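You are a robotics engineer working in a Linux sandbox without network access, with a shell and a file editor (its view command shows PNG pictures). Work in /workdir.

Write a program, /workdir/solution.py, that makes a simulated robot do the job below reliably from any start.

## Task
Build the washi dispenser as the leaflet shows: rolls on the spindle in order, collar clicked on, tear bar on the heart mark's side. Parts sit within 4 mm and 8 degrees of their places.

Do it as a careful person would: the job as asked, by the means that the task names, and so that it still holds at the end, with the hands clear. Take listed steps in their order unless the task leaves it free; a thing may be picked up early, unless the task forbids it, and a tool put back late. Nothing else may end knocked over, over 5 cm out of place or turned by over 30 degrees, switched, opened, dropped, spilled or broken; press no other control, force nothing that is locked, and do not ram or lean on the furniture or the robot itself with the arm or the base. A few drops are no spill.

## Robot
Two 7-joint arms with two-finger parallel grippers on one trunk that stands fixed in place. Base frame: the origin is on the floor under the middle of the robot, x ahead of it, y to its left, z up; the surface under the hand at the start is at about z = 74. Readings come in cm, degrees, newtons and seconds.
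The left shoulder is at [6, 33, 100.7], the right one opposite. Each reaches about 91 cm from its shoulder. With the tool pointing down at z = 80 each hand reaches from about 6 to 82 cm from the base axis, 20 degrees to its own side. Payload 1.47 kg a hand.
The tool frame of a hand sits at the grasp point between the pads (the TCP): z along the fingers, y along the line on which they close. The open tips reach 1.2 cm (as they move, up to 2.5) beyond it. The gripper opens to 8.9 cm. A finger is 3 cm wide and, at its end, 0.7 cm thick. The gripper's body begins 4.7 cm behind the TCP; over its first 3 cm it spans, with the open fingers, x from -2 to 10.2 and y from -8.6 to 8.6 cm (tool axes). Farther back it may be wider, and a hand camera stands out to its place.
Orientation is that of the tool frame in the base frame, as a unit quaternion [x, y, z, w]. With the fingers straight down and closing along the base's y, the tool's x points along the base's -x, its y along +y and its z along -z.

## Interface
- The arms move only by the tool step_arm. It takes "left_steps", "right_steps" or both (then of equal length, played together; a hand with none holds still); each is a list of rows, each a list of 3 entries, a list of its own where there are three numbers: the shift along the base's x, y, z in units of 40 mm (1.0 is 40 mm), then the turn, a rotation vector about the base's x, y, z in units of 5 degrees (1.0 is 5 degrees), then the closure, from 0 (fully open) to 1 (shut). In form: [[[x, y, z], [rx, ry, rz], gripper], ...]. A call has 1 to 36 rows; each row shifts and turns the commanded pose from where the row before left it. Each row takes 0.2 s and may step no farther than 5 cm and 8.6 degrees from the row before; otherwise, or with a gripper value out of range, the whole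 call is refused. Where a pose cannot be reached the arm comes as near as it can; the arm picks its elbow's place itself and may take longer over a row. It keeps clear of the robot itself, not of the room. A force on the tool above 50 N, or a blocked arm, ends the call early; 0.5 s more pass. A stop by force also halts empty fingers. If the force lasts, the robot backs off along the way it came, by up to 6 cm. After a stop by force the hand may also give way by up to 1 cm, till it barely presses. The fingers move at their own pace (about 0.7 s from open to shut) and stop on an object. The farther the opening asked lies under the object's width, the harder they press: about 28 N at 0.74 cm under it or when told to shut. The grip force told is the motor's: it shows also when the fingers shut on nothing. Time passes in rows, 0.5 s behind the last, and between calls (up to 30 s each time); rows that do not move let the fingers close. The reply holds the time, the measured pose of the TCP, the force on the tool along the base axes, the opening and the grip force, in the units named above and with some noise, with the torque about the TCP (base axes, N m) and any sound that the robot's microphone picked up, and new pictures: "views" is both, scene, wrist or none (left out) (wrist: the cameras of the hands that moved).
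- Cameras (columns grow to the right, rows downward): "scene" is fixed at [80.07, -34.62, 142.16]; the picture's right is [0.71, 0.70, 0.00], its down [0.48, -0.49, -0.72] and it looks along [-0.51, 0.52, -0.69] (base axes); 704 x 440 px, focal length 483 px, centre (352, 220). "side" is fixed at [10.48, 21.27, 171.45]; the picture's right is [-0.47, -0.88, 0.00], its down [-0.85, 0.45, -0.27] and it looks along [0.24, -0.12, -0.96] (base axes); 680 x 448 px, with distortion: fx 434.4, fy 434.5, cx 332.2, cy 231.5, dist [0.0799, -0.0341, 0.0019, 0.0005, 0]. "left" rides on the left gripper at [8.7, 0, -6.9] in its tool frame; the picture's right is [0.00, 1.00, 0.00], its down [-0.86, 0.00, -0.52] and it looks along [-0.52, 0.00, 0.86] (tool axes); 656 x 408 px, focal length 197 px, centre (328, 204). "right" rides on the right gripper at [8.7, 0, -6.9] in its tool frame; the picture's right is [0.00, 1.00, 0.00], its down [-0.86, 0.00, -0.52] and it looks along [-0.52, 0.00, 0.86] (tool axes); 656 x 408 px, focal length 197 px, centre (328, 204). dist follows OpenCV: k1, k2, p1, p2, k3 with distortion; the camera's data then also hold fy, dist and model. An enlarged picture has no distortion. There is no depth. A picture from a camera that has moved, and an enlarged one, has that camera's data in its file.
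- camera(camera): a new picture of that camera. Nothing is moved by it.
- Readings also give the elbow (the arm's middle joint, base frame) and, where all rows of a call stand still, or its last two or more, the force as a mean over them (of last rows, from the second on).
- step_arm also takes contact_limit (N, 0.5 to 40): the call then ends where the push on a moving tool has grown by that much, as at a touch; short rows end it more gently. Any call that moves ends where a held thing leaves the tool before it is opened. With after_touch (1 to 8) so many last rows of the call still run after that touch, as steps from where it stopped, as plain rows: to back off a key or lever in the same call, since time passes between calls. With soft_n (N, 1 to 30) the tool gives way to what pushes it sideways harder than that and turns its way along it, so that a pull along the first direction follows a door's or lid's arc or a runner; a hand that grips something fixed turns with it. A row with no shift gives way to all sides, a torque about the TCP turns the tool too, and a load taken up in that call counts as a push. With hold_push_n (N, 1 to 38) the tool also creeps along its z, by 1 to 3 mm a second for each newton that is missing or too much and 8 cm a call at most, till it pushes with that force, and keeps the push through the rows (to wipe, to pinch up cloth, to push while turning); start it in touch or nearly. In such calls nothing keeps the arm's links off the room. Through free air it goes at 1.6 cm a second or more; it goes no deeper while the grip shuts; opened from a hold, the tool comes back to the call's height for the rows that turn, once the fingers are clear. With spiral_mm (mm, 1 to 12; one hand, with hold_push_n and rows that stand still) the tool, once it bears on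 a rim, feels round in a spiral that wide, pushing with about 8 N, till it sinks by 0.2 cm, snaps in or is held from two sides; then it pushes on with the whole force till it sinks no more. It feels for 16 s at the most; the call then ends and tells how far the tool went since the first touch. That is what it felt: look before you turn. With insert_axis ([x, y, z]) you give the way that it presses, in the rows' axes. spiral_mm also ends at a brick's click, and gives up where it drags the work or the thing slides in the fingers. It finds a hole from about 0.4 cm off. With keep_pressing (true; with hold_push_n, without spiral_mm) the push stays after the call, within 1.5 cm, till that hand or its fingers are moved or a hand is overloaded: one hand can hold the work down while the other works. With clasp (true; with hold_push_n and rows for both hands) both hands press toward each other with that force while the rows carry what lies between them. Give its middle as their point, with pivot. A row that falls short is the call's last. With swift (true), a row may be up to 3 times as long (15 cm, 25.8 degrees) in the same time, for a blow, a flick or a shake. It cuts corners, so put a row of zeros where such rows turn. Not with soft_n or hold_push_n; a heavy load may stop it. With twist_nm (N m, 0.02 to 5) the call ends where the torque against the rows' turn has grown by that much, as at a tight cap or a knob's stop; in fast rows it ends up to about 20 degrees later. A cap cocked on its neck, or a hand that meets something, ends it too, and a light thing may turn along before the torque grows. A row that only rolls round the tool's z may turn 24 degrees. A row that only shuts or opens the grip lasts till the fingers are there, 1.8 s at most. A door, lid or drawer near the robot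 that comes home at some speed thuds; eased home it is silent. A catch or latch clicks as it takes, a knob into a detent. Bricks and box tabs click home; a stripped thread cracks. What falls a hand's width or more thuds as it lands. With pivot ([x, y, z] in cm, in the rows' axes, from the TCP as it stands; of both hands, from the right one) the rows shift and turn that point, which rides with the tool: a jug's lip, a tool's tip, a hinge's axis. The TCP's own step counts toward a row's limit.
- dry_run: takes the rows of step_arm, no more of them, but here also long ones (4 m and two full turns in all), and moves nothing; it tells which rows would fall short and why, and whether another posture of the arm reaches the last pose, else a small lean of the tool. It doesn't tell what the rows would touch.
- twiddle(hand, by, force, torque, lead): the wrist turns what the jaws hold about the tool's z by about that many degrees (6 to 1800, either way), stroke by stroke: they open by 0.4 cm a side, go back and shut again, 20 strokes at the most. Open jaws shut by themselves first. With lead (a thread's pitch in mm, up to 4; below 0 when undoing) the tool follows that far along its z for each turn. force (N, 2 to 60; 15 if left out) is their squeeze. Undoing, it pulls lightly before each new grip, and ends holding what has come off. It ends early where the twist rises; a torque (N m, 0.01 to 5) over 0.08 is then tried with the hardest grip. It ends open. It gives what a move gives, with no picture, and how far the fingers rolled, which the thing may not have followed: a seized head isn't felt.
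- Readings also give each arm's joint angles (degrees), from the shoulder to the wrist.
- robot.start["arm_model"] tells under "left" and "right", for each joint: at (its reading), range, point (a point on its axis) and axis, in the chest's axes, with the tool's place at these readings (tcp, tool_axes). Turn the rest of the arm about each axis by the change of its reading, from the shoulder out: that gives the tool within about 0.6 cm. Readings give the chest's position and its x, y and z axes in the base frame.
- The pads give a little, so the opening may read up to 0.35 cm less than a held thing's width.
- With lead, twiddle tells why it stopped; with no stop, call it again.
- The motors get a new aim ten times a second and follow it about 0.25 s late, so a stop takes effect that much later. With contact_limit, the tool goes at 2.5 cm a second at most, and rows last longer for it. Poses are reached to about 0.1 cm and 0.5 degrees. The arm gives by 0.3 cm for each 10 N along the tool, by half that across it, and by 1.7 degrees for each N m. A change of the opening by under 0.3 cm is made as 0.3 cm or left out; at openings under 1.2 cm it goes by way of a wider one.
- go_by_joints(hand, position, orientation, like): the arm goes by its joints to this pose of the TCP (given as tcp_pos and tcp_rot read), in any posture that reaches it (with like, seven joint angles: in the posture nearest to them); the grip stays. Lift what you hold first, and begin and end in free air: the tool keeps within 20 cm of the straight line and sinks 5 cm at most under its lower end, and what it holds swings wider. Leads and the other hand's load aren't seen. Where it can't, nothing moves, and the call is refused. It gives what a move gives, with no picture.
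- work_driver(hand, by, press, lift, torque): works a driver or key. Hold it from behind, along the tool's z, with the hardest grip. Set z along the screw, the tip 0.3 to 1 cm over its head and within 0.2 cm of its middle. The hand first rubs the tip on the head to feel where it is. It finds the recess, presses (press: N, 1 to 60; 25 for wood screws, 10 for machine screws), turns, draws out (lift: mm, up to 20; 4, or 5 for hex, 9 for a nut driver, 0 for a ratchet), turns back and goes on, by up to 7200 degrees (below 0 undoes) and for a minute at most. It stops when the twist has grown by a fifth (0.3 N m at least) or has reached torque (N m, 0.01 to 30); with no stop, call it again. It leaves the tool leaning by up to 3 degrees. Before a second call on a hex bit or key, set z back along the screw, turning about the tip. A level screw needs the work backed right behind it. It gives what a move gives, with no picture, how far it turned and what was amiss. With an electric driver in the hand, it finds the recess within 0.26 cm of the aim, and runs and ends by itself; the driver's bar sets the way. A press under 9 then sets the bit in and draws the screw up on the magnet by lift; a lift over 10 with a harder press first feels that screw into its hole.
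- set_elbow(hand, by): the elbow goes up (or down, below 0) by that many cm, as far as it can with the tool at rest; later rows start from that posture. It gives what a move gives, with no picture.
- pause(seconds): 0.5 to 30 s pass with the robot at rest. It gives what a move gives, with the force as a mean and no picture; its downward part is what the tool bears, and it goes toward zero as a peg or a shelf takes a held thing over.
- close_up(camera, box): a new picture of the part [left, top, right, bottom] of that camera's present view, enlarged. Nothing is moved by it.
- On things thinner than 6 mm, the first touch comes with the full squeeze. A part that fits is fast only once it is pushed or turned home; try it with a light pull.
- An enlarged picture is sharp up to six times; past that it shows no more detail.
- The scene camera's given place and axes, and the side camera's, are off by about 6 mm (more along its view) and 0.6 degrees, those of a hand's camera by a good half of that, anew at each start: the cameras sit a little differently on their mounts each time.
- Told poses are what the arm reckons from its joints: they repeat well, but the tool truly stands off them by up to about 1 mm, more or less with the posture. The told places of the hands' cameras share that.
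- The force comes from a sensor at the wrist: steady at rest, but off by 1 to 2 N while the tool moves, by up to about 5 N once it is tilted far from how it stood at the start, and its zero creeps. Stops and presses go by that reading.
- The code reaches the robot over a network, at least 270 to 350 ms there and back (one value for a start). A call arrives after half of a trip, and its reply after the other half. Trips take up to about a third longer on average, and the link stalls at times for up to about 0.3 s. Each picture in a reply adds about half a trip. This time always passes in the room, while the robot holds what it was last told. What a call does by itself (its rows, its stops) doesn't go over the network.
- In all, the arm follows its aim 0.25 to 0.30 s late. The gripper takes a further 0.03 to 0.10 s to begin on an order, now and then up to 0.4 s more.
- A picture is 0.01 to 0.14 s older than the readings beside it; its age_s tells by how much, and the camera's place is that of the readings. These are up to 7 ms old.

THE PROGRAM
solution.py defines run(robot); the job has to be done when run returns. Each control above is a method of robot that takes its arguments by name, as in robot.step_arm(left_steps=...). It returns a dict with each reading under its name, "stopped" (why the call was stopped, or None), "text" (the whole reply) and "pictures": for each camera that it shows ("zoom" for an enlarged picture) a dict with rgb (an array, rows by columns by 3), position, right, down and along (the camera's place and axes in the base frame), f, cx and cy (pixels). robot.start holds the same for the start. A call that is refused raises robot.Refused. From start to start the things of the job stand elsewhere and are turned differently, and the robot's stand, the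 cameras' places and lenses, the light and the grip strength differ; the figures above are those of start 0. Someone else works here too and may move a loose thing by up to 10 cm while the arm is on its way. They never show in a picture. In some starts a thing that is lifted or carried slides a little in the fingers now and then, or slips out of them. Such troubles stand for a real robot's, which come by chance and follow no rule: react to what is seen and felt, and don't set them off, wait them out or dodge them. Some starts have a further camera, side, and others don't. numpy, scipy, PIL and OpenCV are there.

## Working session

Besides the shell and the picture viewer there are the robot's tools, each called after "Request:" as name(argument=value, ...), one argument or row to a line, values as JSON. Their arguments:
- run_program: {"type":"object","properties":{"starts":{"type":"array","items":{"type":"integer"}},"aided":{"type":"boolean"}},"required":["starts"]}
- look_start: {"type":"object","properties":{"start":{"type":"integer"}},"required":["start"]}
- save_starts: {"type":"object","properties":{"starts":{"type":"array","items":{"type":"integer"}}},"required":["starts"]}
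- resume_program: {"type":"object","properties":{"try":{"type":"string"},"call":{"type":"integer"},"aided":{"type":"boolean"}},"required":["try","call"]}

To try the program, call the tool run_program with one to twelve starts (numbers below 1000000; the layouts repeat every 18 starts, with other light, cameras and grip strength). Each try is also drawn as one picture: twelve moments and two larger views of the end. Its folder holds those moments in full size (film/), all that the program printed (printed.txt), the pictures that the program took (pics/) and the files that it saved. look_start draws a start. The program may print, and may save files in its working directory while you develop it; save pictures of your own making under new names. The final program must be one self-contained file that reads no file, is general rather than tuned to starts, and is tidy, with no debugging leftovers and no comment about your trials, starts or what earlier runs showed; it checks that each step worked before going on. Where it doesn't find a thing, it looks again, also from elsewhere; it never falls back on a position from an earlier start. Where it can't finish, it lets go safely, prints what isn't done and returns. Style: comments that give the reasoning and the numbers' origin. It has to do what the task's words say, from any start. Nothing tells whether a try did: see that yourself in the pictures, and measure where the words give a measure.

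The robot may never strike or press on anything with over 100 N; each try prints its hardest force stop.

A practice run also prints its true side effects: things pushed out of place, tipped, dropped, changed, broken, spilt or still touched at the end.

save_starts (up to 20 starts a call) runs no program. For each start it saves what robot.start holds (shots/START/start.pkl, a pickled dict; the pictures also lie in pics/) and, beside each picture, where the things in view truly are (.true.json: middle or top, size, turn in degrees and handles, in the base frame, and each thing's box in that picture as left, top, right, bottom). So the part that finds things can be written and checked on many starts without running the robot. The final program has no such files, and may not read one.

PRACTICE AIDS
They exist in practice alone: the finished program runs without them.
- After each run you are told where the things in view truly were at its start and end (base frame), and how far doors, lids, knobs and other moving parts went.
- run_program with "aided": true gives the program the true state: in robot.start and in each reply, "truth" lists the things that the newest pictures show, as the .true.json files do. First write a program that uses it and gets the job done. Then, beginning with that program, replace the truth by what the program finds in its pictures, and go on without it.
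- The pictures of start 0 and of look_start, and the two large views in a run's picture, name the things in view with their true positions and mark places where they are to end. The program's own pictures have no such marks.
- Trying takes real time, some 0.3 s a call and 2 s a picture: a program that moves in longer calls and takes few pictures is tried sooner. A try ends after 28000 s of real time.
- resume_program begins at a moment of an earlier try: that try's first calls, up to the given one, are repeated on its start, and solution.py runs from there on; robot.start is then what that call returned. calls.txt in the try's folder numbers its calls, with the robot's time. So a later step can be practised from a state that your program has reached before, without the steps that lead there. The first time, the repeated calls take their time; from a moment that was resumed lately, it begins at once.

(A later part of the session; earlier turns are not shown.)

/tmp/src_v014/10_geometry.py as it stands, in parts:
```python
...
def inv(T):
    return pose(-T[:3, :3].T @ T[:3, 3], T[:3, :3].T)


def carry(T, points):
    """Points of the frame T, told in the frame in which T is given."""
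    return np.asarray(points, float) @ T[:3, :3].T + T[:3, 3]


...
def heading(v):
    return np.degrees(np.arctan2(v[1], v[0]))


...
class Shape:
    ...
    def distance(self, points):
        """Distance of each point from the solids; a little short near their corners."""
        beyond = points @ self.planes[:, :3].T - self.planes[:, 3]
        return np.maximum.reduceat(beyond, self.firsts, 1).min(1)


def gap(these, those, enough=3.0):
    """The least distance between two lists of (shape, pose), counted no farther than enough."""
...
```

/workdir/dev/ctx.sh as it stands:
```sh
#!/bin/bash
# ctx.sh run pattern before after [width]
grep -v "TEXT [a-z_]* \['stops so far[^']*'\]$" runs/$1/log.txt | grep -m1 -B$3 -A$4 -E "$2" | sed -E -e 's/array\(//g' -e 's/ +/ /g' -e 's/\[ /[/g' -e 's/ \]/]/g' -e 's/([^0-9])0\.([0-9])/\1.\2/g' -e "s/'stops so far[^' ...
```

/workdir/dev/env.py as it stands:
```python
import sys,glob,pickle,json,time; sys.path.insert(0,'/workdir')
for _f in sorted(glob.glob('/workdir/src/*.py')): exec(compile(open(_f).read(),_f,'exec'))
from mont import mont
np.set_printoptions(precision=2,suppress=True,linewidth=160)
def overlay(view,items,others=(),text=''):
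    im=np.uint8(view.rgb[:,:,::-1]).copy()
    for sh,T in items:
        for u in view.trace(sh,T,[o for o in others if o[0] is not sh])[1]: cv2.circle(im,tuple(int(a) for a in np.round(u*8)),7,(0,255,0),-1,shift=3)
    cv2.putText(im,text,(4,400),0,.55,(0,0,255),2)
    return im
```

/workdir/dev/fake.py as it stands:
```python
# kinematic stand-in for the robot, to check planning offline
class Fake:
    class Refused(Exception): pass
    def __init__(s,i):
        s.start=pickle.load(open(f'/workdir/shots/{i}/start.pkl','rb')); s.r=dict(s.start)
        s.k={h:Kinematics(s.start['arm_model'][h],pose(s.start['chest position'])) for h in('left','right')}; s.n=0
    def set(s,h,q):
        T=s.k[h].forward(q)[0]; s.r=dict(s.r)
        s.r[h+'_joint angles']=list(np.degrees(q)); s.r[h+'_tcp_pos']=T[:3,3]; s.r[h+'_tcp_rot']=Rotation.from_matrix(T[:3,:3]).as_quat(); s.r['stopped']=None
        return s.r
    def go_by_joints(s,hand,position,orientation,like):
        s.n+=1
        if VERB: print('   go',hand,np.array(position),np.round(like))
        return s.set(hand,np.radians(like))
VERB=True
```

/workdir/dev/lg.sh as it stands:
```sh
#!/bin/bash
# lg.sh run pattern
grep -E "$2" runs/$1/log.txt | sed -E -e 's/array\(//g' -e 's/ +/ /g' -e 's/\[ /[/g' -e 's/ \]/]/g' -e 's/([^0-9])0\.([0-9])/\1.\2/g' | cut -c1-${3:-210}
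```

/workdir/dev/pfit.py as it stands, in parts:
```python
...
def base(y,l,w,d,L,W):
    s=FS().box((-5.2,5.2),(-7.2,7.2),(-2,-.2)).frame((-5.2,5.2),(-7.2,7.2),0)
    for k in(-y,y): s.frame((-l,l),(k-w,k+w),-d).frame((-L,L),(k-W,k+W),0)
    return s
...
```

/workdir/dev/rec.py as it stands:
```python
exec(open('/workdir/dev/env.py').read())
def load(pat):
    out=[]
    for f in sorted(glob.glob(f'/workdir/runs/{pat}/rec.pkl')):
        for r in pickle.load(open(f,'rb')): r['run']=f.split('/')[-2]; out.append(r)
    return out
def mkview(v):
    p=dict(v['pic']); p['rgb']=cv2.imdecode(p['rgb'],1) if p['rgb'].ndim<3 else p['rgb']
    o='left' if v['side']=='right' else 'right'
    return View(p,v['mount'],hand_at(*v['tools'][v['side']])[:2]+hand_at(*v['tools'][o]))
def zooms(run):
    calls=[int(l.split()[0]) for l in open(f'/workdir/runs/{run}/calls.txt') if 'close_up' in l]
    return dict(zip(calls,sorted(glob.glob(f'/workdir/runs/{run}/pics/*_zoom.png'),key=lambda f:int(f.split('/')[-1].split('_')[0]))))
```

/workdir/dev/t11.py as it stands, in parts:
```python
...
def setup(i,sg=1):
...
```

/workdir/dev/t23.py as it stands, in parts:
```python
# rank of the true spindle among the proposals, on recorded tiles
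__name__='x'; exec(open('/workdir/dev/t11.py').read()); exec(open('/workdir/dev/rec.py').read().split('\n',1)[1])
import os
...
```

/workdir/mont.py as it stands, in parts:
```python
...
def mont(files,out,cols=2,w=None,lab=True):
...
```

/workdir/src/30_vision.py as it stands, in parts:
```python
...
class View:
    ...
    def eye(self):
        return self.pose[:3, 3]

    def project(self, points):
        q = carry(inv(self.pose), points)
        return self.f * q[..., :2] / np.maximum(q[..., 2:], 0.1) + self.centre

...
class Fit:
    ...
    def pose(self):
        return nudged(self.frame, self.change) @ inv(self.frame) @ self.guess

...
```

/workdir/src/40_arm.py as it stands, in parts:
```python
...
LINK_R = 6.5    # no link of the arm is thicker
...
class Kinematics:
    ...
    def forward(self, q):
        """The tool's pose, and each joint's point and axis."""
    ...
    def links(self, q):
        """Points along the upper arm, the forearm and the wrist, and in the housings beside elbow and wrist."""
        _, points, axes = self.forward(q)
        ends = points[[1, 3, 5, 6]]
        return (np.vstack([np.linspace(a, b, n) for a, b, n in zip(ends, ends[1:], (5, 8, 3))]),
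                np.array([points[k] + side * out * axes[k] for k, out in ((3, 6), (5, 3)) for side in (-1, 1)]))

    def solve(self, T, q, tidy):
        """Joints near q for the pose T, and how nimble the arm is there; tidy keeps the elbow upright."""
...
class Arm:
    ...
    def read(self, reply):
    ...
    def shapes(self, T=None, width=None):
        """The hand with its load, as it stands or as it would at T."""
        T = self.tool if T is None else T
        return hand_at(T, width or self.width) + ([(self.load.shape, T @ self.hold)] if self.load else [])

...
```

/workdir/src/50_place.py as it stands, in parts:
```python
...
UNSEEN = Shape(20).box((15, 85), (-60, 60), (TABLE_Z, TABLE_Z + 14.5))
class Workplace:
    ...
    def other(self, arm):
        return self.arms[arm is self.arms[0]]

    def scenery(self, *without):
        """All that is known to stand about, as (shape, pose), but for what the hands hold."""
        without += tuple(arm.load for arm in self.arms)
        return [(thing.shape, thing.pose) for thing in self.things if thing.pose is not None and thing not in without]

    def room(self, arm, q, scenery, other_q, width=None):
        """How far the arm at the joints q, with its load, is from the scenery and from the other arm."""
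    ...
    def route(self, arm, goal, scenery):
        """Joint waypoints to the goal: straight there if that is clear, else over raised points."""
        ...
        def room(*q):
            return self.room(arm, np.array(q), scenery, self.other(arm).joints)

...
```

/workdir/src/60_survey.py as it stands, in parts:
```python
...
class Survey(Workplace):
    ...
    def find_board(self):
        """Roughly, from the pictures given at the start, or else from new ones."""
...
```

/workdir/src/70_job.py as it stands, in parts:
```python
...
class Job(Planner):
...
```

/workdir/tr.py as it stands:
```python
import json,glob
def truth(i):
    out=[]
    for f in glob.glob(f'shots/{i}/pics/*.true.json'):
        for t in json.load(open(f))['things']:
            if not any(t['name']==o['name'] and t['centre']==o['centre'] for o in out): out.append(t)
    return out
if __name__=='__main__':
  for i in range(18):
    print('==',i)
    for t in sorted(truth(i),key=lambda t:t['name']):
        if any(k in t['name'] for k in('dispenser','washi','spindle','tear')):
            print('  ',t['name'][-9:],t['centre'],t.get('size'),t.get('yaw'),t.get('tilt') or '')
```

View /workdir/v/a.png

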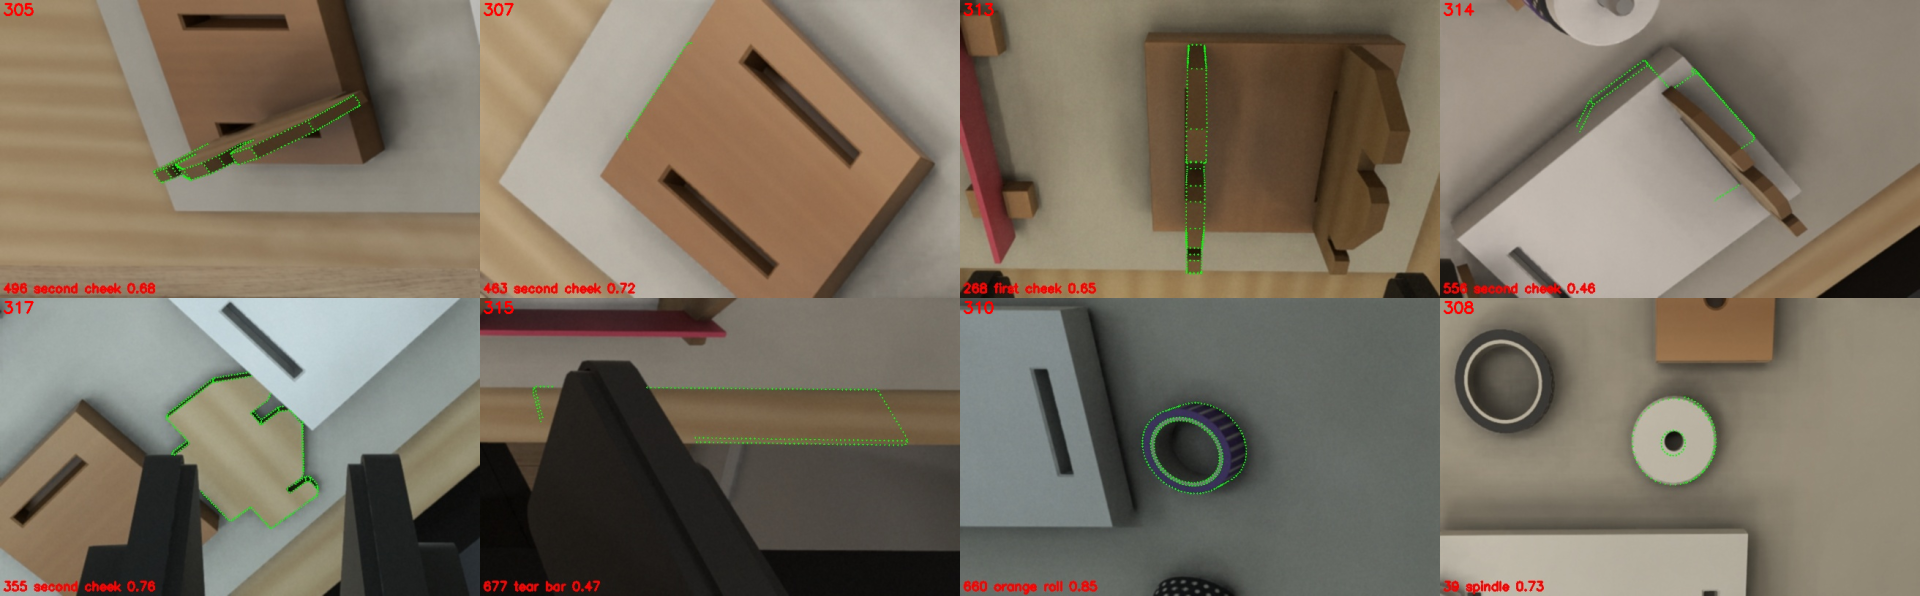

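```bash
cd /workdir && dev/lg.sh 018_start311 "swing" 150 | tail -5; dev/lg.sh 018_start306 "push|LOWER collar|CONFIRM collar|TEXT" 190 | tail -22 | head -9;  dev/ctx.sh 018_start313 "DROP first" 0 400 170 | grep -vE "examine (spindle|second|tear)|proposals|examine first cheek \.[0-3]" | grep -m1 -B22 -A1 -P "^\[(5[5-9]|6)\d+s.*left the fingers"; dev/ctx.sh 014_start227 "left the" 6 2 150
```

```text
[902s #508] swing right [42.82 1.98 91.56] [33. 33. 2. 81. 18. 94. 32.] dq 1.1
[940s #535] swing right [27.92 -33. 109.65] [0. -50. 0. 135. -0. 95. 0.] dq .3
[942s #536] swing left [27.97 33.04 109.71] [-0. -50. -0. 135. 0. 95. -0.] dq .2
[947s #537] swing left [47.99 23.63 101.] [34. -10. -20. 120. -3. 70. -164.] dq 2.0
[950s #538] swing right [37.91 -9.44 107.52] [43. -16. -6. 115. -2. 81. -142.] dq 2.6
[222s #106] TEXT step_arm ['stopped in row 2 (left hand): the held thing left the tool; the commanded pose is now the measured one']
[445s #221] TEXT step_arm ['heard: thud']
[536s #287] LOWER collar True height .0 off [.09 -.04 -.15]
[546s #294] CONFIRM collar 2 .75 437 [-.05 -.07 -.09 .22 -.28 -0.] | host .61 783 [-0. -.02 .03 .47 .07 -0.] | obs [[.01, -.07, -.08])] ('ERR', [.03, -.01, -.11]), np.float64(.1))
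[562s #301] push {'hold_push_n': 25} [49.39 6.36 89.58] [-6.3, 3.9, 25.1]
[565s #302] push {'hold_push_n': 30} [49.48 6.32 89.56] [-7.4, 4.3, 30.0]
[567s #303] push {'hold_push_n': 36} [49.53 6.24 89.57] [-8.7, 5.2, 36.2]
[599s #325] push {'hold_push_n': 25} [49.44 6.35 89.56] [-6.6, 4.1, 25.6]
[602s #326] push {'hold_push_n': 30} [49.48 6.32 89.56] [-7.6, 4.9, 30.0]
[307s #166] swing left [42.04 -15.31 96.02] [52. 27. 2. 82. -1. 71. -6.] dq 2.0
[309s #167] swing left [42.08 -15.26 83.7] [51. 33. 2. 93. -2. 54. -6.] dq 2.5
[309s #168] examine orange roll .86 241 [41.94 -15.36 75.79] [-0. 0. 1.] d [.13 .1]
[309s #168] colour orange [.97 .61 .36] [170.42 160.84 146.13]
[311s #169] line left [41.92 -15.32 81.67] err [.03 -.03 -.08] [-.15 -.11 -0.] F [-.6, -.2, .2] w 6.01 
[314s #170] line left [41.92 -15.33 77.67] err [-.03 0. -.02] [-.15 -.11 -0.] F [-.4, -.1, .2] w 6.01 
[317s #171] TEXT step_arm ['stopped in row 2 (left hand): the held thing left the tool; the commanded pose is now the measured one']
[317s #171] open left 3.85 -> 3.82 23.7 F [-.4, -.3, -.1]
[319s #172] line left [41.96 -15.36 80.22] err [.05 0. .04] [0. 0. 0.] F [-.3, -.5, -.2] w 3.98 
```

```bash
cd /workdir && dev/lg.sh 018_start306 "examine collar \.?0?\.[6-9]|PLAN collar|sight collar" 190 | tail -5; for s in 305 311 314; do dev/lg.sh 018_start$s "push|snap|CONFIRM collar|LOWER collar" 190; done;  dev/lg.sh 018_start313 "TROUBLE|PLAN|TEXT|examine first cheek 0.[5-9]" 150 | tail -22 | head -12; dev/lg.sh 014_start227 "TROUBLE" | head -3; dev/ctx.sh 014_start227 "bar has left" 7 0 150;  dev/ctx.sh 018_start311 "STEP check" 40 0 150 | grep swing
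```

```text
[427s #212] examine collar .84 229 [53.67 .78 75.62] [-0. -0. 1.] d [.38 13.64]
[489s #268] examine collar .77 232 [60.29 -8.18 74.57] [-.01 -0. 1.] d [1.06 .53]
[489s #268] PLAN collar left [37. 51. 0. 64. -1. 64. -127.] w 3.8 G [0. 0. 2.12] [0. 0. -1.] open 5.6 .9s
[504s #272] examine collar .7 229 [60.24 -8.33 74.62] [0. 0. 1.] d [.15 .6]
[526s #284] sight collar 2 .57 305 [.02 -.03 -.01 -.21 -.26 0.] | host .7 1115 [-.02 .07 .06 -.01 .25 0.] | obs [[.02, -0. , -.06])] 
[489s #269] LOWER collar True height .0 off [.06 .05 .08]
[499s #276] CONFIRM collar 2 .67 436 [-.05 .02 .01 .03 -.3 -0.] | host .62 796 [-.02 .02 -.01 -.13 .02 -0.] | obs [[-.1 , -.09, -.01])] ('ERR', [.01, .02, .02]), np.float64(.3))
[518s #284] TEXT step_arm ['heard: snap']
[518s #284] push {'hold_push_n': 25} [59.3 1.62 89.64] [-6.5, -3.6, 26.0]
[482s #264] LOWER collar True height .0 off [.01 -.06 .03]
[490s #271] CONFIRM collar 2 .74 420 [.07 -.02 .07 -.07 .36 0.] | host .65 818 [.03 .01 .03 -.22 -.23 0.] | obs [[.18, .12, .09])] ('ERR', [-.01, .05, .04]), np.float64(.1))
[508s #278] TEXT step_arm ['heard: snap']
[508s #278] push {'hold_push_n': 25} [49.4 -3.91 89.64] [-5.8, 4.2, 26.2]
[532s #284] LOWER collar True height .0 off [.08 -.02 .08]
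[541s #291] CONFIRM collar 2 .81 446 [-.03 -.09 .05 .3 .21 -0.] | host .6 851 [.02 -.02 -0. -.04 -.06 0.] | obs [[-.02, .07, .2])] ('ERR', [.07, -.03, .05]), np.float64(.4))
[560s #299] TEXT step_arm ['heard: snap']
[560s #299] push {'hold_push_n': 25} [49.31 1.22 89.63] [-5.2, 3.4, 25.2]
[331s #174] PLAN black roll right [22. 3. 0. 137. 0. 40. -8.] w 4.2 G [0. 0. 1.93] [0. 0. -1.] open 6.0 .8s
[358s #187] TEXT step_arm ['heard: thud']
[358s #187] TROUBLE the black roll has left the fingers
[362s #191] examine first cheek .64 319 [36.14 16.47 76.79] [0. 0. 1.] d [.11 .09]
[362s #200] PLAN black roll right [12. 7. 1. 135. 43. 40. 69.] w 4.2 G [0. 0. 1.93] [0. 0. -1.] open 6.0 .8s
[417s #228] PLAN collar right [35. -28. -1. 164. 7. 52. 30.] w 3.8 G [-1.41 0. 2.26] [.71 0. -.71] open 5.6 2.5s
[482s #260] TEXT step_arm ['heard: snap']
[494s #265] PLAN first cheek left [29. -17. -0. 150. -0. 46. -61.] w .6 G [0. 0. 4.69] [0. 0. -1.] open 2.4 .1s
[501s #268] examine first cheek .65 262 [36.22 16.47 76.79] [-0. -0. 1.] d [.1 .17]
[517s #276] TROUBLE the first cheek has left the fingers
[526s #282] examine first cheek .57 388 [36.66 2.43 81.06] [.05 -.02 1.] d [1.63 2.98]
[526s #284] PLAN first cheek left [44. -1. -0. 126. 1. 58. 7.] w .6 G [0. 0. 4.69] [0. 0. -1.] open 2.4 .1s
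[43s #20] TROUBLE the right arm was stopped on its way
[624s #333] TROUBLE the left hand was stopped 2.2 cm short
[716s #374] TROUBLE the tear bar has left the fingers
[704s #368] examine tear bar .79 281 [45.65 31.12 76.29] [-0. -.04 1.] d [.23 1.79]
[706s #369] line left [45.65 30.79 82.47] err [-0. -.03 -.05] [.34 -.07 -.05] F [-.4, -.3, .4] w 2.03 
[709s #370] line left [45.65 30.93 78.47] err [-.01 -.05 -.02] [.17 -.08 .11] F [-.4, -.2, .4] w 2.03 
[710s #371] open left -.7 -> .27 24.9 F [-.2, -.5, .4]
[712s #372] line left [45.64 30.89 80.95] err [.05 -.04 -.06] [0. 0. 0.] F [-.5, -.3, .2] w .27 
[714s #373] line left [45.64 30.89 84.95] err [-.01 -.02 -.06] [-0. -0. .16] F [-.6, -.4, -.1] w .27 
[716s #374] TEXT go_by_joints ['stopped (left hand): the held thing left the tool; the commanded pose is now the measured one']
[716s #374] TROUBLE the tear bar has left the fingers
[846s #476] swing left [32.42 2.21 93.35] [49. -13. 1. 138. -1. 51. -38.] dq 1.1
[849s #478] swing left [27.95 33.04 109.66] [-0. -50. -0. 135. 0. 95. 0.] dq .4
[853s #479] swing right [31.79 3. 92.23] [47. 1. 7. 123. 1. 60. 143.] dq 6.8
[874s #491] swing right [27.96 -33.01 109.71] [0. -50. -0. 135. -0. 95. -0.] dq .2
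[876s #492] swing left [38.73 2.43 108.36] [42. -15. 1. 116. 0. 68. -2.] dq .9
[879s #494] swing left [32.22 -.12 90.01] [56. 9. 1. 116. -10. 73. -29.] dq 1.2
[892s #502] swing left [31.23 1.75 85.69] [54. 8. 3. 125. -13. 64. -25.] dq 2.7
[896s #503] swing right [42.93 1.93 102.95] [32. 32. 2. 64. 19. 112. 37.] dq .6
[898s #504] swing right [42.92 1.81 91.5] [33. 33. 2. 81. 18. 95. 32.] dq 1.0
[901s #507] swing left [31.14 1.43 86.67] [54. 8. 3. 124. -12. 66. -26.] dq 3.0
[902s #508] swing right [42.82 1.98 91.56] [33. 33. 2. 81. 18. 94. 32.] dq 1.1
```

```bash
cd /workdir && python3 - <<'E'
exec(open('dev/rec.py').read())
ims=[]
for run,ns in (('018_start306',(212,272,283,284)),('018_start314',None)):
    R=load(run)
    for r in R:
        if r['name']=='collar' and ((r['what']=='examine' and r['score']>.68 and r['n']>150) or (r['what']=='sight' and r['held'])):
            v=mkview(r['view'] if 'view' in r else r['views'][-1]); c=v.project(r['pose'][:3,3][None])[0]
            raw=(r['view'] if 'view' in r else r['views'][-1])['pic']['rgb']; im=cv2.imdecode(raw,1)[:,:,::-1]
            h=int(3*v.f/np.linalg.norm(v.eye-r['pose'][:3,3])); im=cv2.getRectSubPix(np.ascontiguousarray(im),(2*h,2*h),tuple(map(float,c))); im=cv2.resize(im,(330,330),interpolation=cv2.INTER_CUBIC)
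            cv2.putText(im,f"{run[-3:]} {r['n']}",(4,20),0,.6,(0,0,255),2); ims.append(im)
mont(ims,'v/a.png',5)
E
```

```text
(no output)
```

View /workdir/v/a.png

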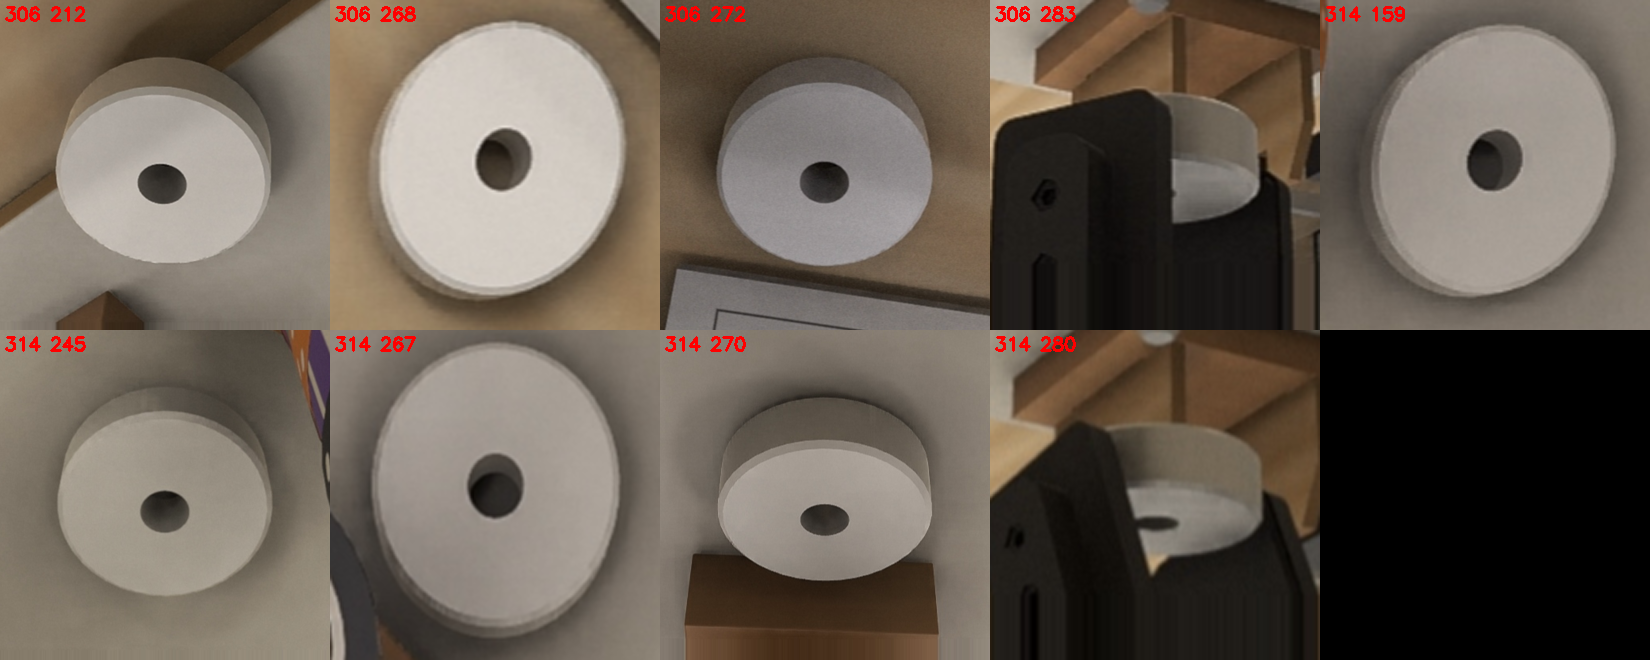

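```bash
cd /workdir && sed -n '296,308p' runs/018_start306/calls.txt | cut -c1-100; dev/lg.sh 018_start306 "#(29[6-9]|30[0-5])\]" 150; cat > solution.py <<'E'
import numpy as np
def run(robot):
    side='left' if robot.start['left_gripper_width']<3 else 'right'
    def go(d,w,n=8,**k):
        r=robot.step_arm(**{side+'_steps':[[(np.array(d)/4/n).tolist(),[0,0,0],1-w/8.9]]*n},**k)
        print(r[side+'_tcp_pos'],r[side+'_gripper_width'],r[side+'_gripper_force'],r[side+'_ft_force'],r['stopped'],r.get('heard')); return r
    def truth():
        r=robot.camera(camera='scene')
        for t in r['truth'] if isinstance(r['truth'],list) else r['truth']['things']:
            if 'collar' in t['name'] or 'spindle' in t['name']: print({k:v for k,v in t.items() if k!='box'})
    truth()
    r=go([0,0,0],6); p=np.array(r[side+'_tcp_pos'])
    go(np.array([49.25,6.5,88.3])-p,6,16,contact_limit=6)
    go([0,0,0],2.8,3); go([0,0,0],2.8,3)
    go([0,0,.8],2.8); truth()
E
```

```text
296 551.7 s go_by_joints
297 553.5 s step_arm
298 554.8 s step_arm
299 557.1 s step_arm
300 559.9 s step_arm
301 562.3 s step_arm
302 564.8 s step_arm
303 567.2 s step_arm
304 570.9 s step_arm
305 572.0 s step_arm
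306 573.0 s step_arm
307 575.0 s go_by_joints
308 575.3 s close_up
[552s #296] swing left [49.18 6.5 93.82] [32. 9. 0. 111. -0. 60. -88.] dq .3
[555s #298] open left 1.7 -> 1.67 .1 F [-.1, .8, .5]
[557s #299] line left [49.2 6.53 90.34] err [-.06 -.02 .01] [.1 .14 .23] F [-.4, .9, .6] w 1.67 
[560s #300] line left [49.2 6.53 89.14] err [.02 -.06 .42] [.1 .14 .23] F [-.1, .9, 1.0] w 1.67 stopped in row 9 (
[562s #301] push {'hold_push_n': 25} [49.39 6.36 89.58] [-6.3, 3.9, 25.1]
[565s #302] push {'hold_push_n': 30} [49.48 6.32 89.56] [-7.4, 4.3, 30.0]
[567s #303] push {'hold_push_n': 36} [49.53 6.24 89.57] [-8.7, 5.2, 36.2]
[571s #304] line left [49.22 6.47 96.06] err [-.06 .11 -2.35] [-.1 -.06 .1] F [-.4, 1.0, .1] w 1.67 
[571s #304] TROUBLE the collar hasn't clicked on
```

Request:
resume_program(
  try="018_start306",
  call=304,
  aided=true,
)

```text
start 306: the program ran to its end; ended at 585 s after 7 calls; force stops 0; side effects: washi collar is still touched; picture: runs/019_start306/film.png
truly, at the start (base frame, cm): dispenser cheek middle [30.2, 31.4, 78.7], turned -90.0 degrees; dispenser cheek middle [36.2, 31.4, 78.7], turned -90.0 degrees; tear bar middle [45.7, 31.0, 76.5], turned -90.0 degrees; roll spindle middle [47.1, 18.9, 76.7], turned -54.0 degrees; washi roll middle [27.4, -0.7, 75.8], turned 68.0 degrees; washi roll middle [41.9, -12.3, 75.8], turned 45.0 degrees; washi roll middle [54.1, 17.2, 75.8], turned -68.0 degrees; washi roll middle [51.7, -11.3, 75.8], turned 38.0 degrees; washi roll middle [29.5, -14.0, 75.8], turned 162.0 degrees; spindle collar middle [53.6, 0.7, 75.6], turned 45.0 degrees; yellow t-shirt middle [61.3, 53.3, 77.7], its own corners (two of the hem, then the upper outer ends) [[62.8, 48.5,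 74.5], [56.8, 50.2, 74.6], [52.6, 53.1, 74.5], [62.6, 56.8, 74.6]], the middle of its top edge [56.8, 51.5, 79.1], 18% lying open; t-shirt basket middle [60.2, 53.0, 77.2], turned 0.0 degrees; dispenser base middle [34.2, 12.0, 76.0], turned -90.0 degrees; dispenser kit board middle [39.2, 12.0, 75.4], turned -90.0 degrees; folded teal t-shirt middle [58.2, -28.4, 77.0], turned -89.0 degrees; folded teal t-shirt middle [58.8, -27.8, 75.0], turned -91.0 degrees
truly, at the end (base frame, cm): dispenser cheek middle [30.2, 31.4, 78.7], turned -90.0 degrees; dispenser cheek middle [36.2, 31.4, 78.7], turned -90.0 degrees; tear bar middle [45.7, 31.0, 76.5], turned -90.0 degrees; roll spindle middle [49.2, 6.5, 82.0], turned -29.0 degrees; washi roll middle [49.3, 6.4, 78.8], turned 119.0 degrees; washi roll middle [49.2, 6.5, 80.3], turned 62.0 degrees; washi roll middle [49.2, 6.5, 81.8], turned -67.0 degrees; washi roll middle [49.3, 6.5, 83.3], turned 68.0 degrees; washi roll middle [49.3, 6.5, 84.8], turned -167.0 degrees; spindle collar middle [49.3, 6.4, 87.3], turned 138.0 degrees; dispenser kit board middle [39.2, 12.0, 75.4], turned -90.0 degrees; dispenser base middle [34.2, 12.0, 76.0], turned -90.0 degrees; dispenser leaflet middle [71.3, 11.2, 87.3], turned -86.0 degrees; folded teal t-shirt middle [58.2, -28.4, 77.0], turned -89.0 degrees; folded teal t-shirt middle [58.8, -27.8, 75.0], turned -91.0 degrees
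{'name': 'roll spindle', 'centre': [49.2, 6.5, 81.9], 'size': [3.8, 3.8, 13.0], 'yaw': -29.0, 'tilt': 0, 'foot_top_z': [75.4, 88.4]}
{'name': 'spindle collar', 'centre': [49.3, 6.5, 86.4], 'size': [3.8, 3.8, 1.2], 'yaw': 137.0, 'tilt': 180, 'foot_top_z': [85.8, 87.0]}
[49.16, 6.57, 93.73] 5.98 0.0 [-0.2, 0.9, 0.4] None None
[49.36, 6.6, 88.28] 5.98 0.0 [-0.2, 1.0, 0.6] None None
[49.34, 6.6, 88.27] 3.77 23.5 [-0.4, 1.0, 0.5] None None
[49.34, 6.6, 88.27] 3.77 23.9 [-0.4, 0.9, 0.6] None None
[49.33, 6.51, 89.09] 3.77 23.7 [-0.2, 0.7, 0.3] None None
{'name': 'roll spindle', 'centre': [49.2, 6.5, 82.0], 'size': [3.8, 3.8, 13.0], 'yaw': -29.0, 'tilt': 0, 'foot_top_z': [75.4, 88.5]}
{'name': 'spindle collar', 'centre': [49.3, 6.4, 87.3], 'size': [3.8, 3.8, 1.2], 'yaw': 138.0, 'tilt': 179, 'foot_top_z': [86.7, 87.9]}
```

```bash
cd /workdir && cat > dev/t27.py <<'E'
__name__='x'; exec(open('/workdir/dev/t11.py').read())
def why(j,arm,q,unseen=True):
    sh=arm.shapes(arm.kin.forward(q)[0]); l,h=arm.kin.links(q); o=j.other(arm)
    th=[(t.name,t.shape,t.pose) for t in j.things if t.pose is not None]+[('unseen',UNSEEN,np.eye(4))]*unseen
    out=[(round(gap(sh,[(s,T)]),1),'hand',n) for n,s,T in th]+[(round(s.distance(carry(inv(T),p)).min()-LINK_R,1),w,n) for n,s,T in th for w,p in(('link',l),('hous',h))]
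    return [(float(a),b,c) for a,b,c in sorted(out)[:2]],round(j.room(arm,q,[],o.joints),1)
j=setup(12); L,R=j.arms
R.read(j.robot.set('right',np.radians([57,10,0,104,4,64,110])))
print(why(j,R,R.joints),why(j,R,R.rest),why(j,L,L.rest))
j=setup(5); L,R=j.arms
L.read(j.robot.set('left',L.kin.solve(pose([31.14,-.13,92.06],L.kin.forward(np.radians([54,8,3,124,-12,66,-26]))[0][:3,:3]),np.radians([54,8,3,124,-12,66,-26]),0)[0]))
R.read(j.robot.set('right',np.radians([33,33,2,81,18,94,32])))
print(why(j,L,L.joints),why(j,R,R.joints))
for s in np.linspace(0,1,8): print(why(j,L,L.joints+s*(L.rest-L.joints)))
E
python3 dev/t27.py; dev/lg.sh 018_start311 "^\[9[2-4].s" 150 | grep -v "^.*TEXT" | head -24
```

```text
([(3.0, 'hand', 'base'), (3.0, 'hand', 'black roll')], 3.0) ([(2.5, 'hous', 'walls'), (3.0, 'hand', 'base')], 3.0) ([(3.0, 'hand', 'base'), (3.0, 'hand', 'black roll')], 3.0)
([(2.0, 'hand', 'unseen'), (2.5, 'link', 'plinth')], np.float64(-0.0)) ([(1.3, 'hand', 'unseen'), (3.0, 'hand', 'base')], np.float64(-0.0))
([(2.0, 'hand', 'unseen'), (2.5, 'link', 'plinth')], np.float64(-0.0))
([(3.0, 'hand', 'base'), (3.0, 'hand', 'black roll')], np.float64(-3.6))
([(3.0, 'hand', 'base'), (3.0, 'hand', 'black roll')], np.float64(1.6))
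([(3.0, 'hand', 'base'), (3.0, 'hand', 'black roll')], np.float64(1.0))
([(3.0, 'hand', 'base'), (3.0, 'hand', 'black roll')], 3.0)
([(3.0, 'hand', 'base'), (3.0, 'hand', 'black roll')], 3.0)
([(3.0, 'hand', 'base'), (3.0, 'hand', 'black roll')], 3.0)
([(3.0, 'hand', 'base'), (3.0, 'hand', 'black roll')], 3.0)
[922s #521] line left [31.14 -.13 92.06] err [-.03 .09 0.] [0. 0. 0.] F [.3, .1, -.9] w 8.87 
[922s #521] TROUBLE there is no clear way for the left arm
[926s #524] line right [42.82 1.97 93.26] err [0. -.02 0.] [0. 0. 0.] F [-.4, -.1, -.3] w 1.28 
[926s #524] TROUBLE there is no clear way for the left arm
[928s #526] TROUBLE there is no clear way for the left arm
[930s #528] TROUBLE there is no clear way for the left arm
[933s #530] TROUBLE there is no clear way for the left arm
[935s #532] TROUBLE there is no clear way for the left arm
[940s #535] swing right [27.92 -33. 109.65] [0. -50. 0. 135. -0. 95. 0.] dq .3
[942s #536] swing left [27.97 33.04 109.71] [-0. -50. -0. 135. 0. 95. -0.] dq .2
[947s #537] swing left [47.99 23.63 101.] [34. -10. -20. 120. -3. 70. -164.] dq 2.0
```

Request:
save_starts(
  starts=[300,302,308],
)

```text
shots/300: start.pkl, pics/000_scene.true.json, pics/000_right.true.json, pics/000_left.true.json, pics/000_side.true.json
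shots/302: start.pkl, pics/000_scene.true.json, pics/000_right.true.json, pics/000_left.true.json, pics/000_side.true.json
shots/308: start.pkl, pics/000_scene.true.json, pics/000_right.true.json, pics/000_left.true.json, pics/000_side.true.json
```

```bash
cd /workdir && cat > dev/t28.py <<'E'
__name__='x'; exec(open('/workdir/dev/t11.py').read())
import os
ids=sorted(int(d) for d in os.listdir('shots'))
for i in ids[int(sys.argv[1])::2]:
    j=Job(Fake(i)); t=time.time()
    b=[t for t in truth(i) if t['name']=='dispenser kit board'][0]['centre']
    try: j.find_board(); print(i,(j.board.pose[:2,3]-b[:2]).round(1),round(heading(j.board.pose[:3,0]),1),(j.base.pose[:2,3]-b[:2]).round(1),end=' | ',flush=True)
    except Exception as x: print(i,'FAIL',repr(x)[:40],end=' | ')
E
(python3 dev/t28.py 0 > /tmp/a & python3 dev/t28.py 1 > /tmp/b; wait; cat /tmp/a /tmp/b)
```

```text
0 [0. 0.] 0.0 [-5.  0.] | 2 [0.4 0.3] 0.1 [-4.8  0.2] | 4 [ 0. -0.] -0.2 [-5.  -0.1] | 6 [-0.8  0.1] 0.3 [-5.8  0.1] | 8 [ 0.1 -0.1] 0.1 [-4.9 -0.1] | 10 [-0.   0.1] 0.2 [-5.  0.] | 12 [ 0.1 -0.1] 0.4 [-4.9 -0.2] | 14 [0.6 0.2] 0.0 [-4.5  0.1] | 16 [0.  0.3] -0.1 [-5.   0.3] | 300 [-0.1 -0.2] -0.3 [-5.1 -0.1] | 308 [-0.  -0.1] 0.0 [-5.2 -0.2] | 1 [0.4 0.4] -0.1 [-4.7  0.3] | 3 [0.2 0.3] 0.1 [-4.9  0.3] | 5 [-0. -0.] -0.2 [-5.1 -0.1] | 7 [0.5 0.2] 0.1 [-4.5  0.1] | 9 [0.  0.2] 0.1 [-5.   0.2] | 11 [ 0.2 -0.1] -0.0 [-4.8 -0.1] | 13 [ 0.1 -0.5] 0.2 [-4.9 -0.5] | 15 [-0.3  0.1] -0.0 [-5.3  0.1] | 17 [-0.4  0.4] 0.2 [-5.5  0.2] | 302 [-0.   0.3] 0.1 [-5.1  0.4] | 
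```

```bash
cd /workdir && cat > dev/t29.py <<'E'
__name__='x'; exec(open('/workdir/dev/t27.py').read().split("j=setup(12)")[0])
j=Job(Fake(300)); j.find_board(); L,R=j.arms
print(np.degrees(R.rest),why(j,R,R.rest),R.kin.points[0],j.robot.start['chest position'])
R.read(j.robot.set('right',np.radians([57,10,0,104,4,64,110]))); L.read(j.robot.set('left',L.rest))
for s in np.linspace(0,1,8): print(why(j,R,R.joints+s*(R.rest-R.joints)))
print(j.route(R,R.rest,j.scenery()+[(UNSEEN,np.eye(4))]))
E
python3 dev/t29.py; dev/lg.sh 018_start300 "." 120 | head -24 | tail -20
```

```text
[ -0.01 -49.89  -0.   134.75  -0.    95.13   0.01] ([(2.4, 'hous', 'walls'), (3.0, 'hand', 'base')], 3.0) [  6.02 -33.01 100.7 ] [0.01, -0.01, 100.7]
([(3.0, 'hand', 'base'), (3.0, 'hand', 'board')], 3.0)
([(3.0, 'hand', 'base'), (3.0, 'hand', 'board')], 3.0)
([(3.0, 'hand', 'base'), (3.0, 'hand', 'board')], 3.0)
([(1.9, 'hous', 'walls'), (3.0, 'hand', 'base')], 3.0)
([(0.0, 'hous', 'walls'), (3.0, 'hand', 'base')], 3.0)
([(-0.5, 'hous', 'walls'), (3.0, 'hand', 'base')], 3.0)
([(0.3, 'hous', 'walls'), (3.0, 'hand', 'base')], 3.0)
([(2.4, 'hous', 'walls'), (3.0, 'hand', 'base')], 3.0)
None
[20s #5] swing left [36.35 15.16 96.62] [22. -20. 0. 138. 15. 67. 71.] dq .5
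[23s #7] swing left [33.77 12.24 96.99] [33. -27. 3. 143. 3. 60. 164.] dq 2.7
[30s #9] swing left [31.56 8.83 96.55] [53. -21. -1. 138. -15. 66. -72.] dq 1.5
[32s #11] swing left [34.11 11.44 97.01] [39. -20. 0. 136. -3. 66. -54.] dq .7
[32s #12] CAL left [.12 .1 -.33] [-.12 .16 -.27] [34.15 12.05 77.]
[35s #13] swing left [27.94 33.02 109.75] [0. -50. -0. 135. 0. 95. 0.] dq .2
[36s #14] swing right [36.56 -24.5 114.76] [1. -29. 10. 114. 5. 95. 10.] dq .2
[39s #15] swing right [32.92 11.61 96.95] [57. 9. 2. 106. -1. 64. 40.] dq 2.2
[43s #17] swing right [33.93 12.38 97.06] [58. 13. 3. 100. -4. 68. -68.] dq 2.6
[45s #19] swing right [33.85 12.47 103.04] [57. 12. 3. 92. -4. 78. -69.] dq .6
[48s #20] swing right [29.66 9.46 94.5] [51. 4. 10. 116. -2. 59. -148.] dq 10.2
[54s #22] swing right [34.35 11.75 96.96] [57. 10. -0. 104. 4. 64. 110.] dq .4
[54s #23] CAL right [-.12 .05 .21] [-.11 -.36 -.23] [34.12 12.01 77.]
[54s #23] TROUBLE there is no clear way for the right arm
[58s #25] TROUBLE there is no clear way for the right arm
[61s #27] TROUBLE there is no clear way for the right arm
[64s #29] TROUBLE there is no clear way for the right arm
[67s #31] TROUBLE there is no clear way for the right arm
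[70s #33] TROUBLE there is no clear way for the right arm
[73s #35] TROUBLE there is no clear way for the right arm
```

```bash
cd /workdir && python3 - <<'E'
from tr import truth
for i in range(18):
    t=truth(i); print(i,[(x['centre'][2],x['tilt']) for x in t if x['name']=='roll spindle'][0],[x['tilt'] for x in t if 'collar' in x['name']][0],sorted(x['tilt'] for x in t if 'washi roll' in x['name'])[-2:],end=' | ')
E
echo; dev/ctx.sh 018_start313 "^\[526s #284. PLAN" 0 16 170 | grep -v "examine [st]"; dev/lg.sh 018_start305 "examine second cheek 0.[4-9]|TROUBLE" 150 | tail -12
```

```text
0 (76.7, 93) 0 [0, 0] | 1 (75.6, 93) 0 [0, 0] | 2 (77.2, 87) 0 [22, 28] | 3 (80.5, 0) 0 [18, 20] | 4 (76.7, 93) 0 [0, 29] | 5 (76.7, 93) 0 [0, 24] | 6 (76.5, 90) 0 [0, 24] | 7 (76.7, 93) 36 [0, 0] | 8 (75.6, 93) 0 [0, 0] | 9 (76.7, 93) 0 [0, 0] | 10 (76.7, 93) 0 [0, 0] | 11 (76.7, 93) 0 [0, 30] | 12 (76.7, 93) 0 [0, 0] | 13 (76.7, 93) 0 [0, 30] | 14 (76.7, 93) 0 [0, 21] | 15 (76.7, 93) 27 [0, 0] | 16 (80.5, 0) 0 [20, 20] | 17 (76.7, 93) 0 [0, 0] | 
[526s #284] PLAN first cheek left [44. -1. -0. 126. 1. 58. 7.] w .6 G [0. 0. 4.69] [0. 0. -1.] open 2.4 .1s
[531s #286] open left 8.9 -> 8.88 .0 F [-.4, -.1, -.5]
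[534s #287] swing right [27.98 -32.98 109.68] [0. -50. 0. 135. 0. 95. 0.] dq .1
[536s #288] swing left [37.19 2.17 91.71] [41. -1. 4. 126. 1. 58. 8.] dq 3.6
[536s #289] examine first cheek .54 369 [36.91 2.23 80.19] [-.01 .01 1.] d [.93 4.04]
[538s #290] line left [36.78 2.34 88.88] err [-.03 .03 .05] [-.08 .4 -.04] F [-.5, -.1, -.4] w 2.44 
[541s #291] line left [36.84 2.29 84.88] err [-.02 .06 .06] [-.19 .44 -.04] F [-.6, -.1, -.4] w 2.44 
[544s #293] open left -.4 -> .6 27.6 F [-.6, .0, -.4]
[546s #294] line left [36.82 2.35 87.46] err [0. -.03 .13] [0. 0. 0.] F [-.4, -.1, -.9] w .6 
[548s #295] TEXT step_arm ['stopped in row 3 (left hand): the held thing left the tool; the commanded pose is now the measured one']
[548s #295] TROUBLE the first cheek has left the fingers
[552s #298] swing left [27.95 33.05 109.71] [-0. -50. -0. 135. 0. 95. -0.] dq .4
[554s #299] swing right [38.66 -7.3 108.39] [38. -21. 0. 122. 1. 68. -8.] dq .2
[554s #300] examine first cheek .06 377 [36.58 2.04 86.76] [-.05 -.1 .99] d [.37 7.2]
[554s #301] examine first cheek .28 308 [36.18 16.32 76.7] [.18 .01 .98] d [.31 10.37]
[659s #385] examine second cheek .61 109 [48.11 9.93 76.61] [-.97 .03 -.24] d [.21 7.3]
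[668s #389] examine second cheek .43 180 [48.67 9.32 77.69] [-.89 .15 -.43] d [.61 14.9]
[668s #389] TROUBLE the second cheek is no longer where it was
[681s #407] examine second cheek .43 49 [46.24 26.24 74.93] [-1. 0. -.01] d [.3 1.99]
[694s #419] examine second cheek .41 55 [46.37 26.15 74.88] [-1. .01 -.01] d [.25 3.47]
[734s #446] examine second cheek .41 174 [47.63 9.68 77.38] [-.97 0. -.25] d [.67 2.13]
[734s #452] examine second cheek .52 129 [42.28 23.46 75.01] [-0. 1. .04] d [.43 8.26]
[734s #452] TROUBLE there is no way to take the second cheek
[752s #467] examine second cheek .4 57 [46.32 25.98 74.99] [-1. -.03 .05] d [.38 7.74]
[765s #480] examine second cheek .41 57 [46.31 25.93 74.99] [-1. -.03 .05] d [.34 8.66]
[792s #496] examine second cheek .68 270 [40.27 25.98 76.51] [.02 -.02 1.] d [.66 18.2]
[802s #501] TROUBLE the second cheek is no longer where it was
```

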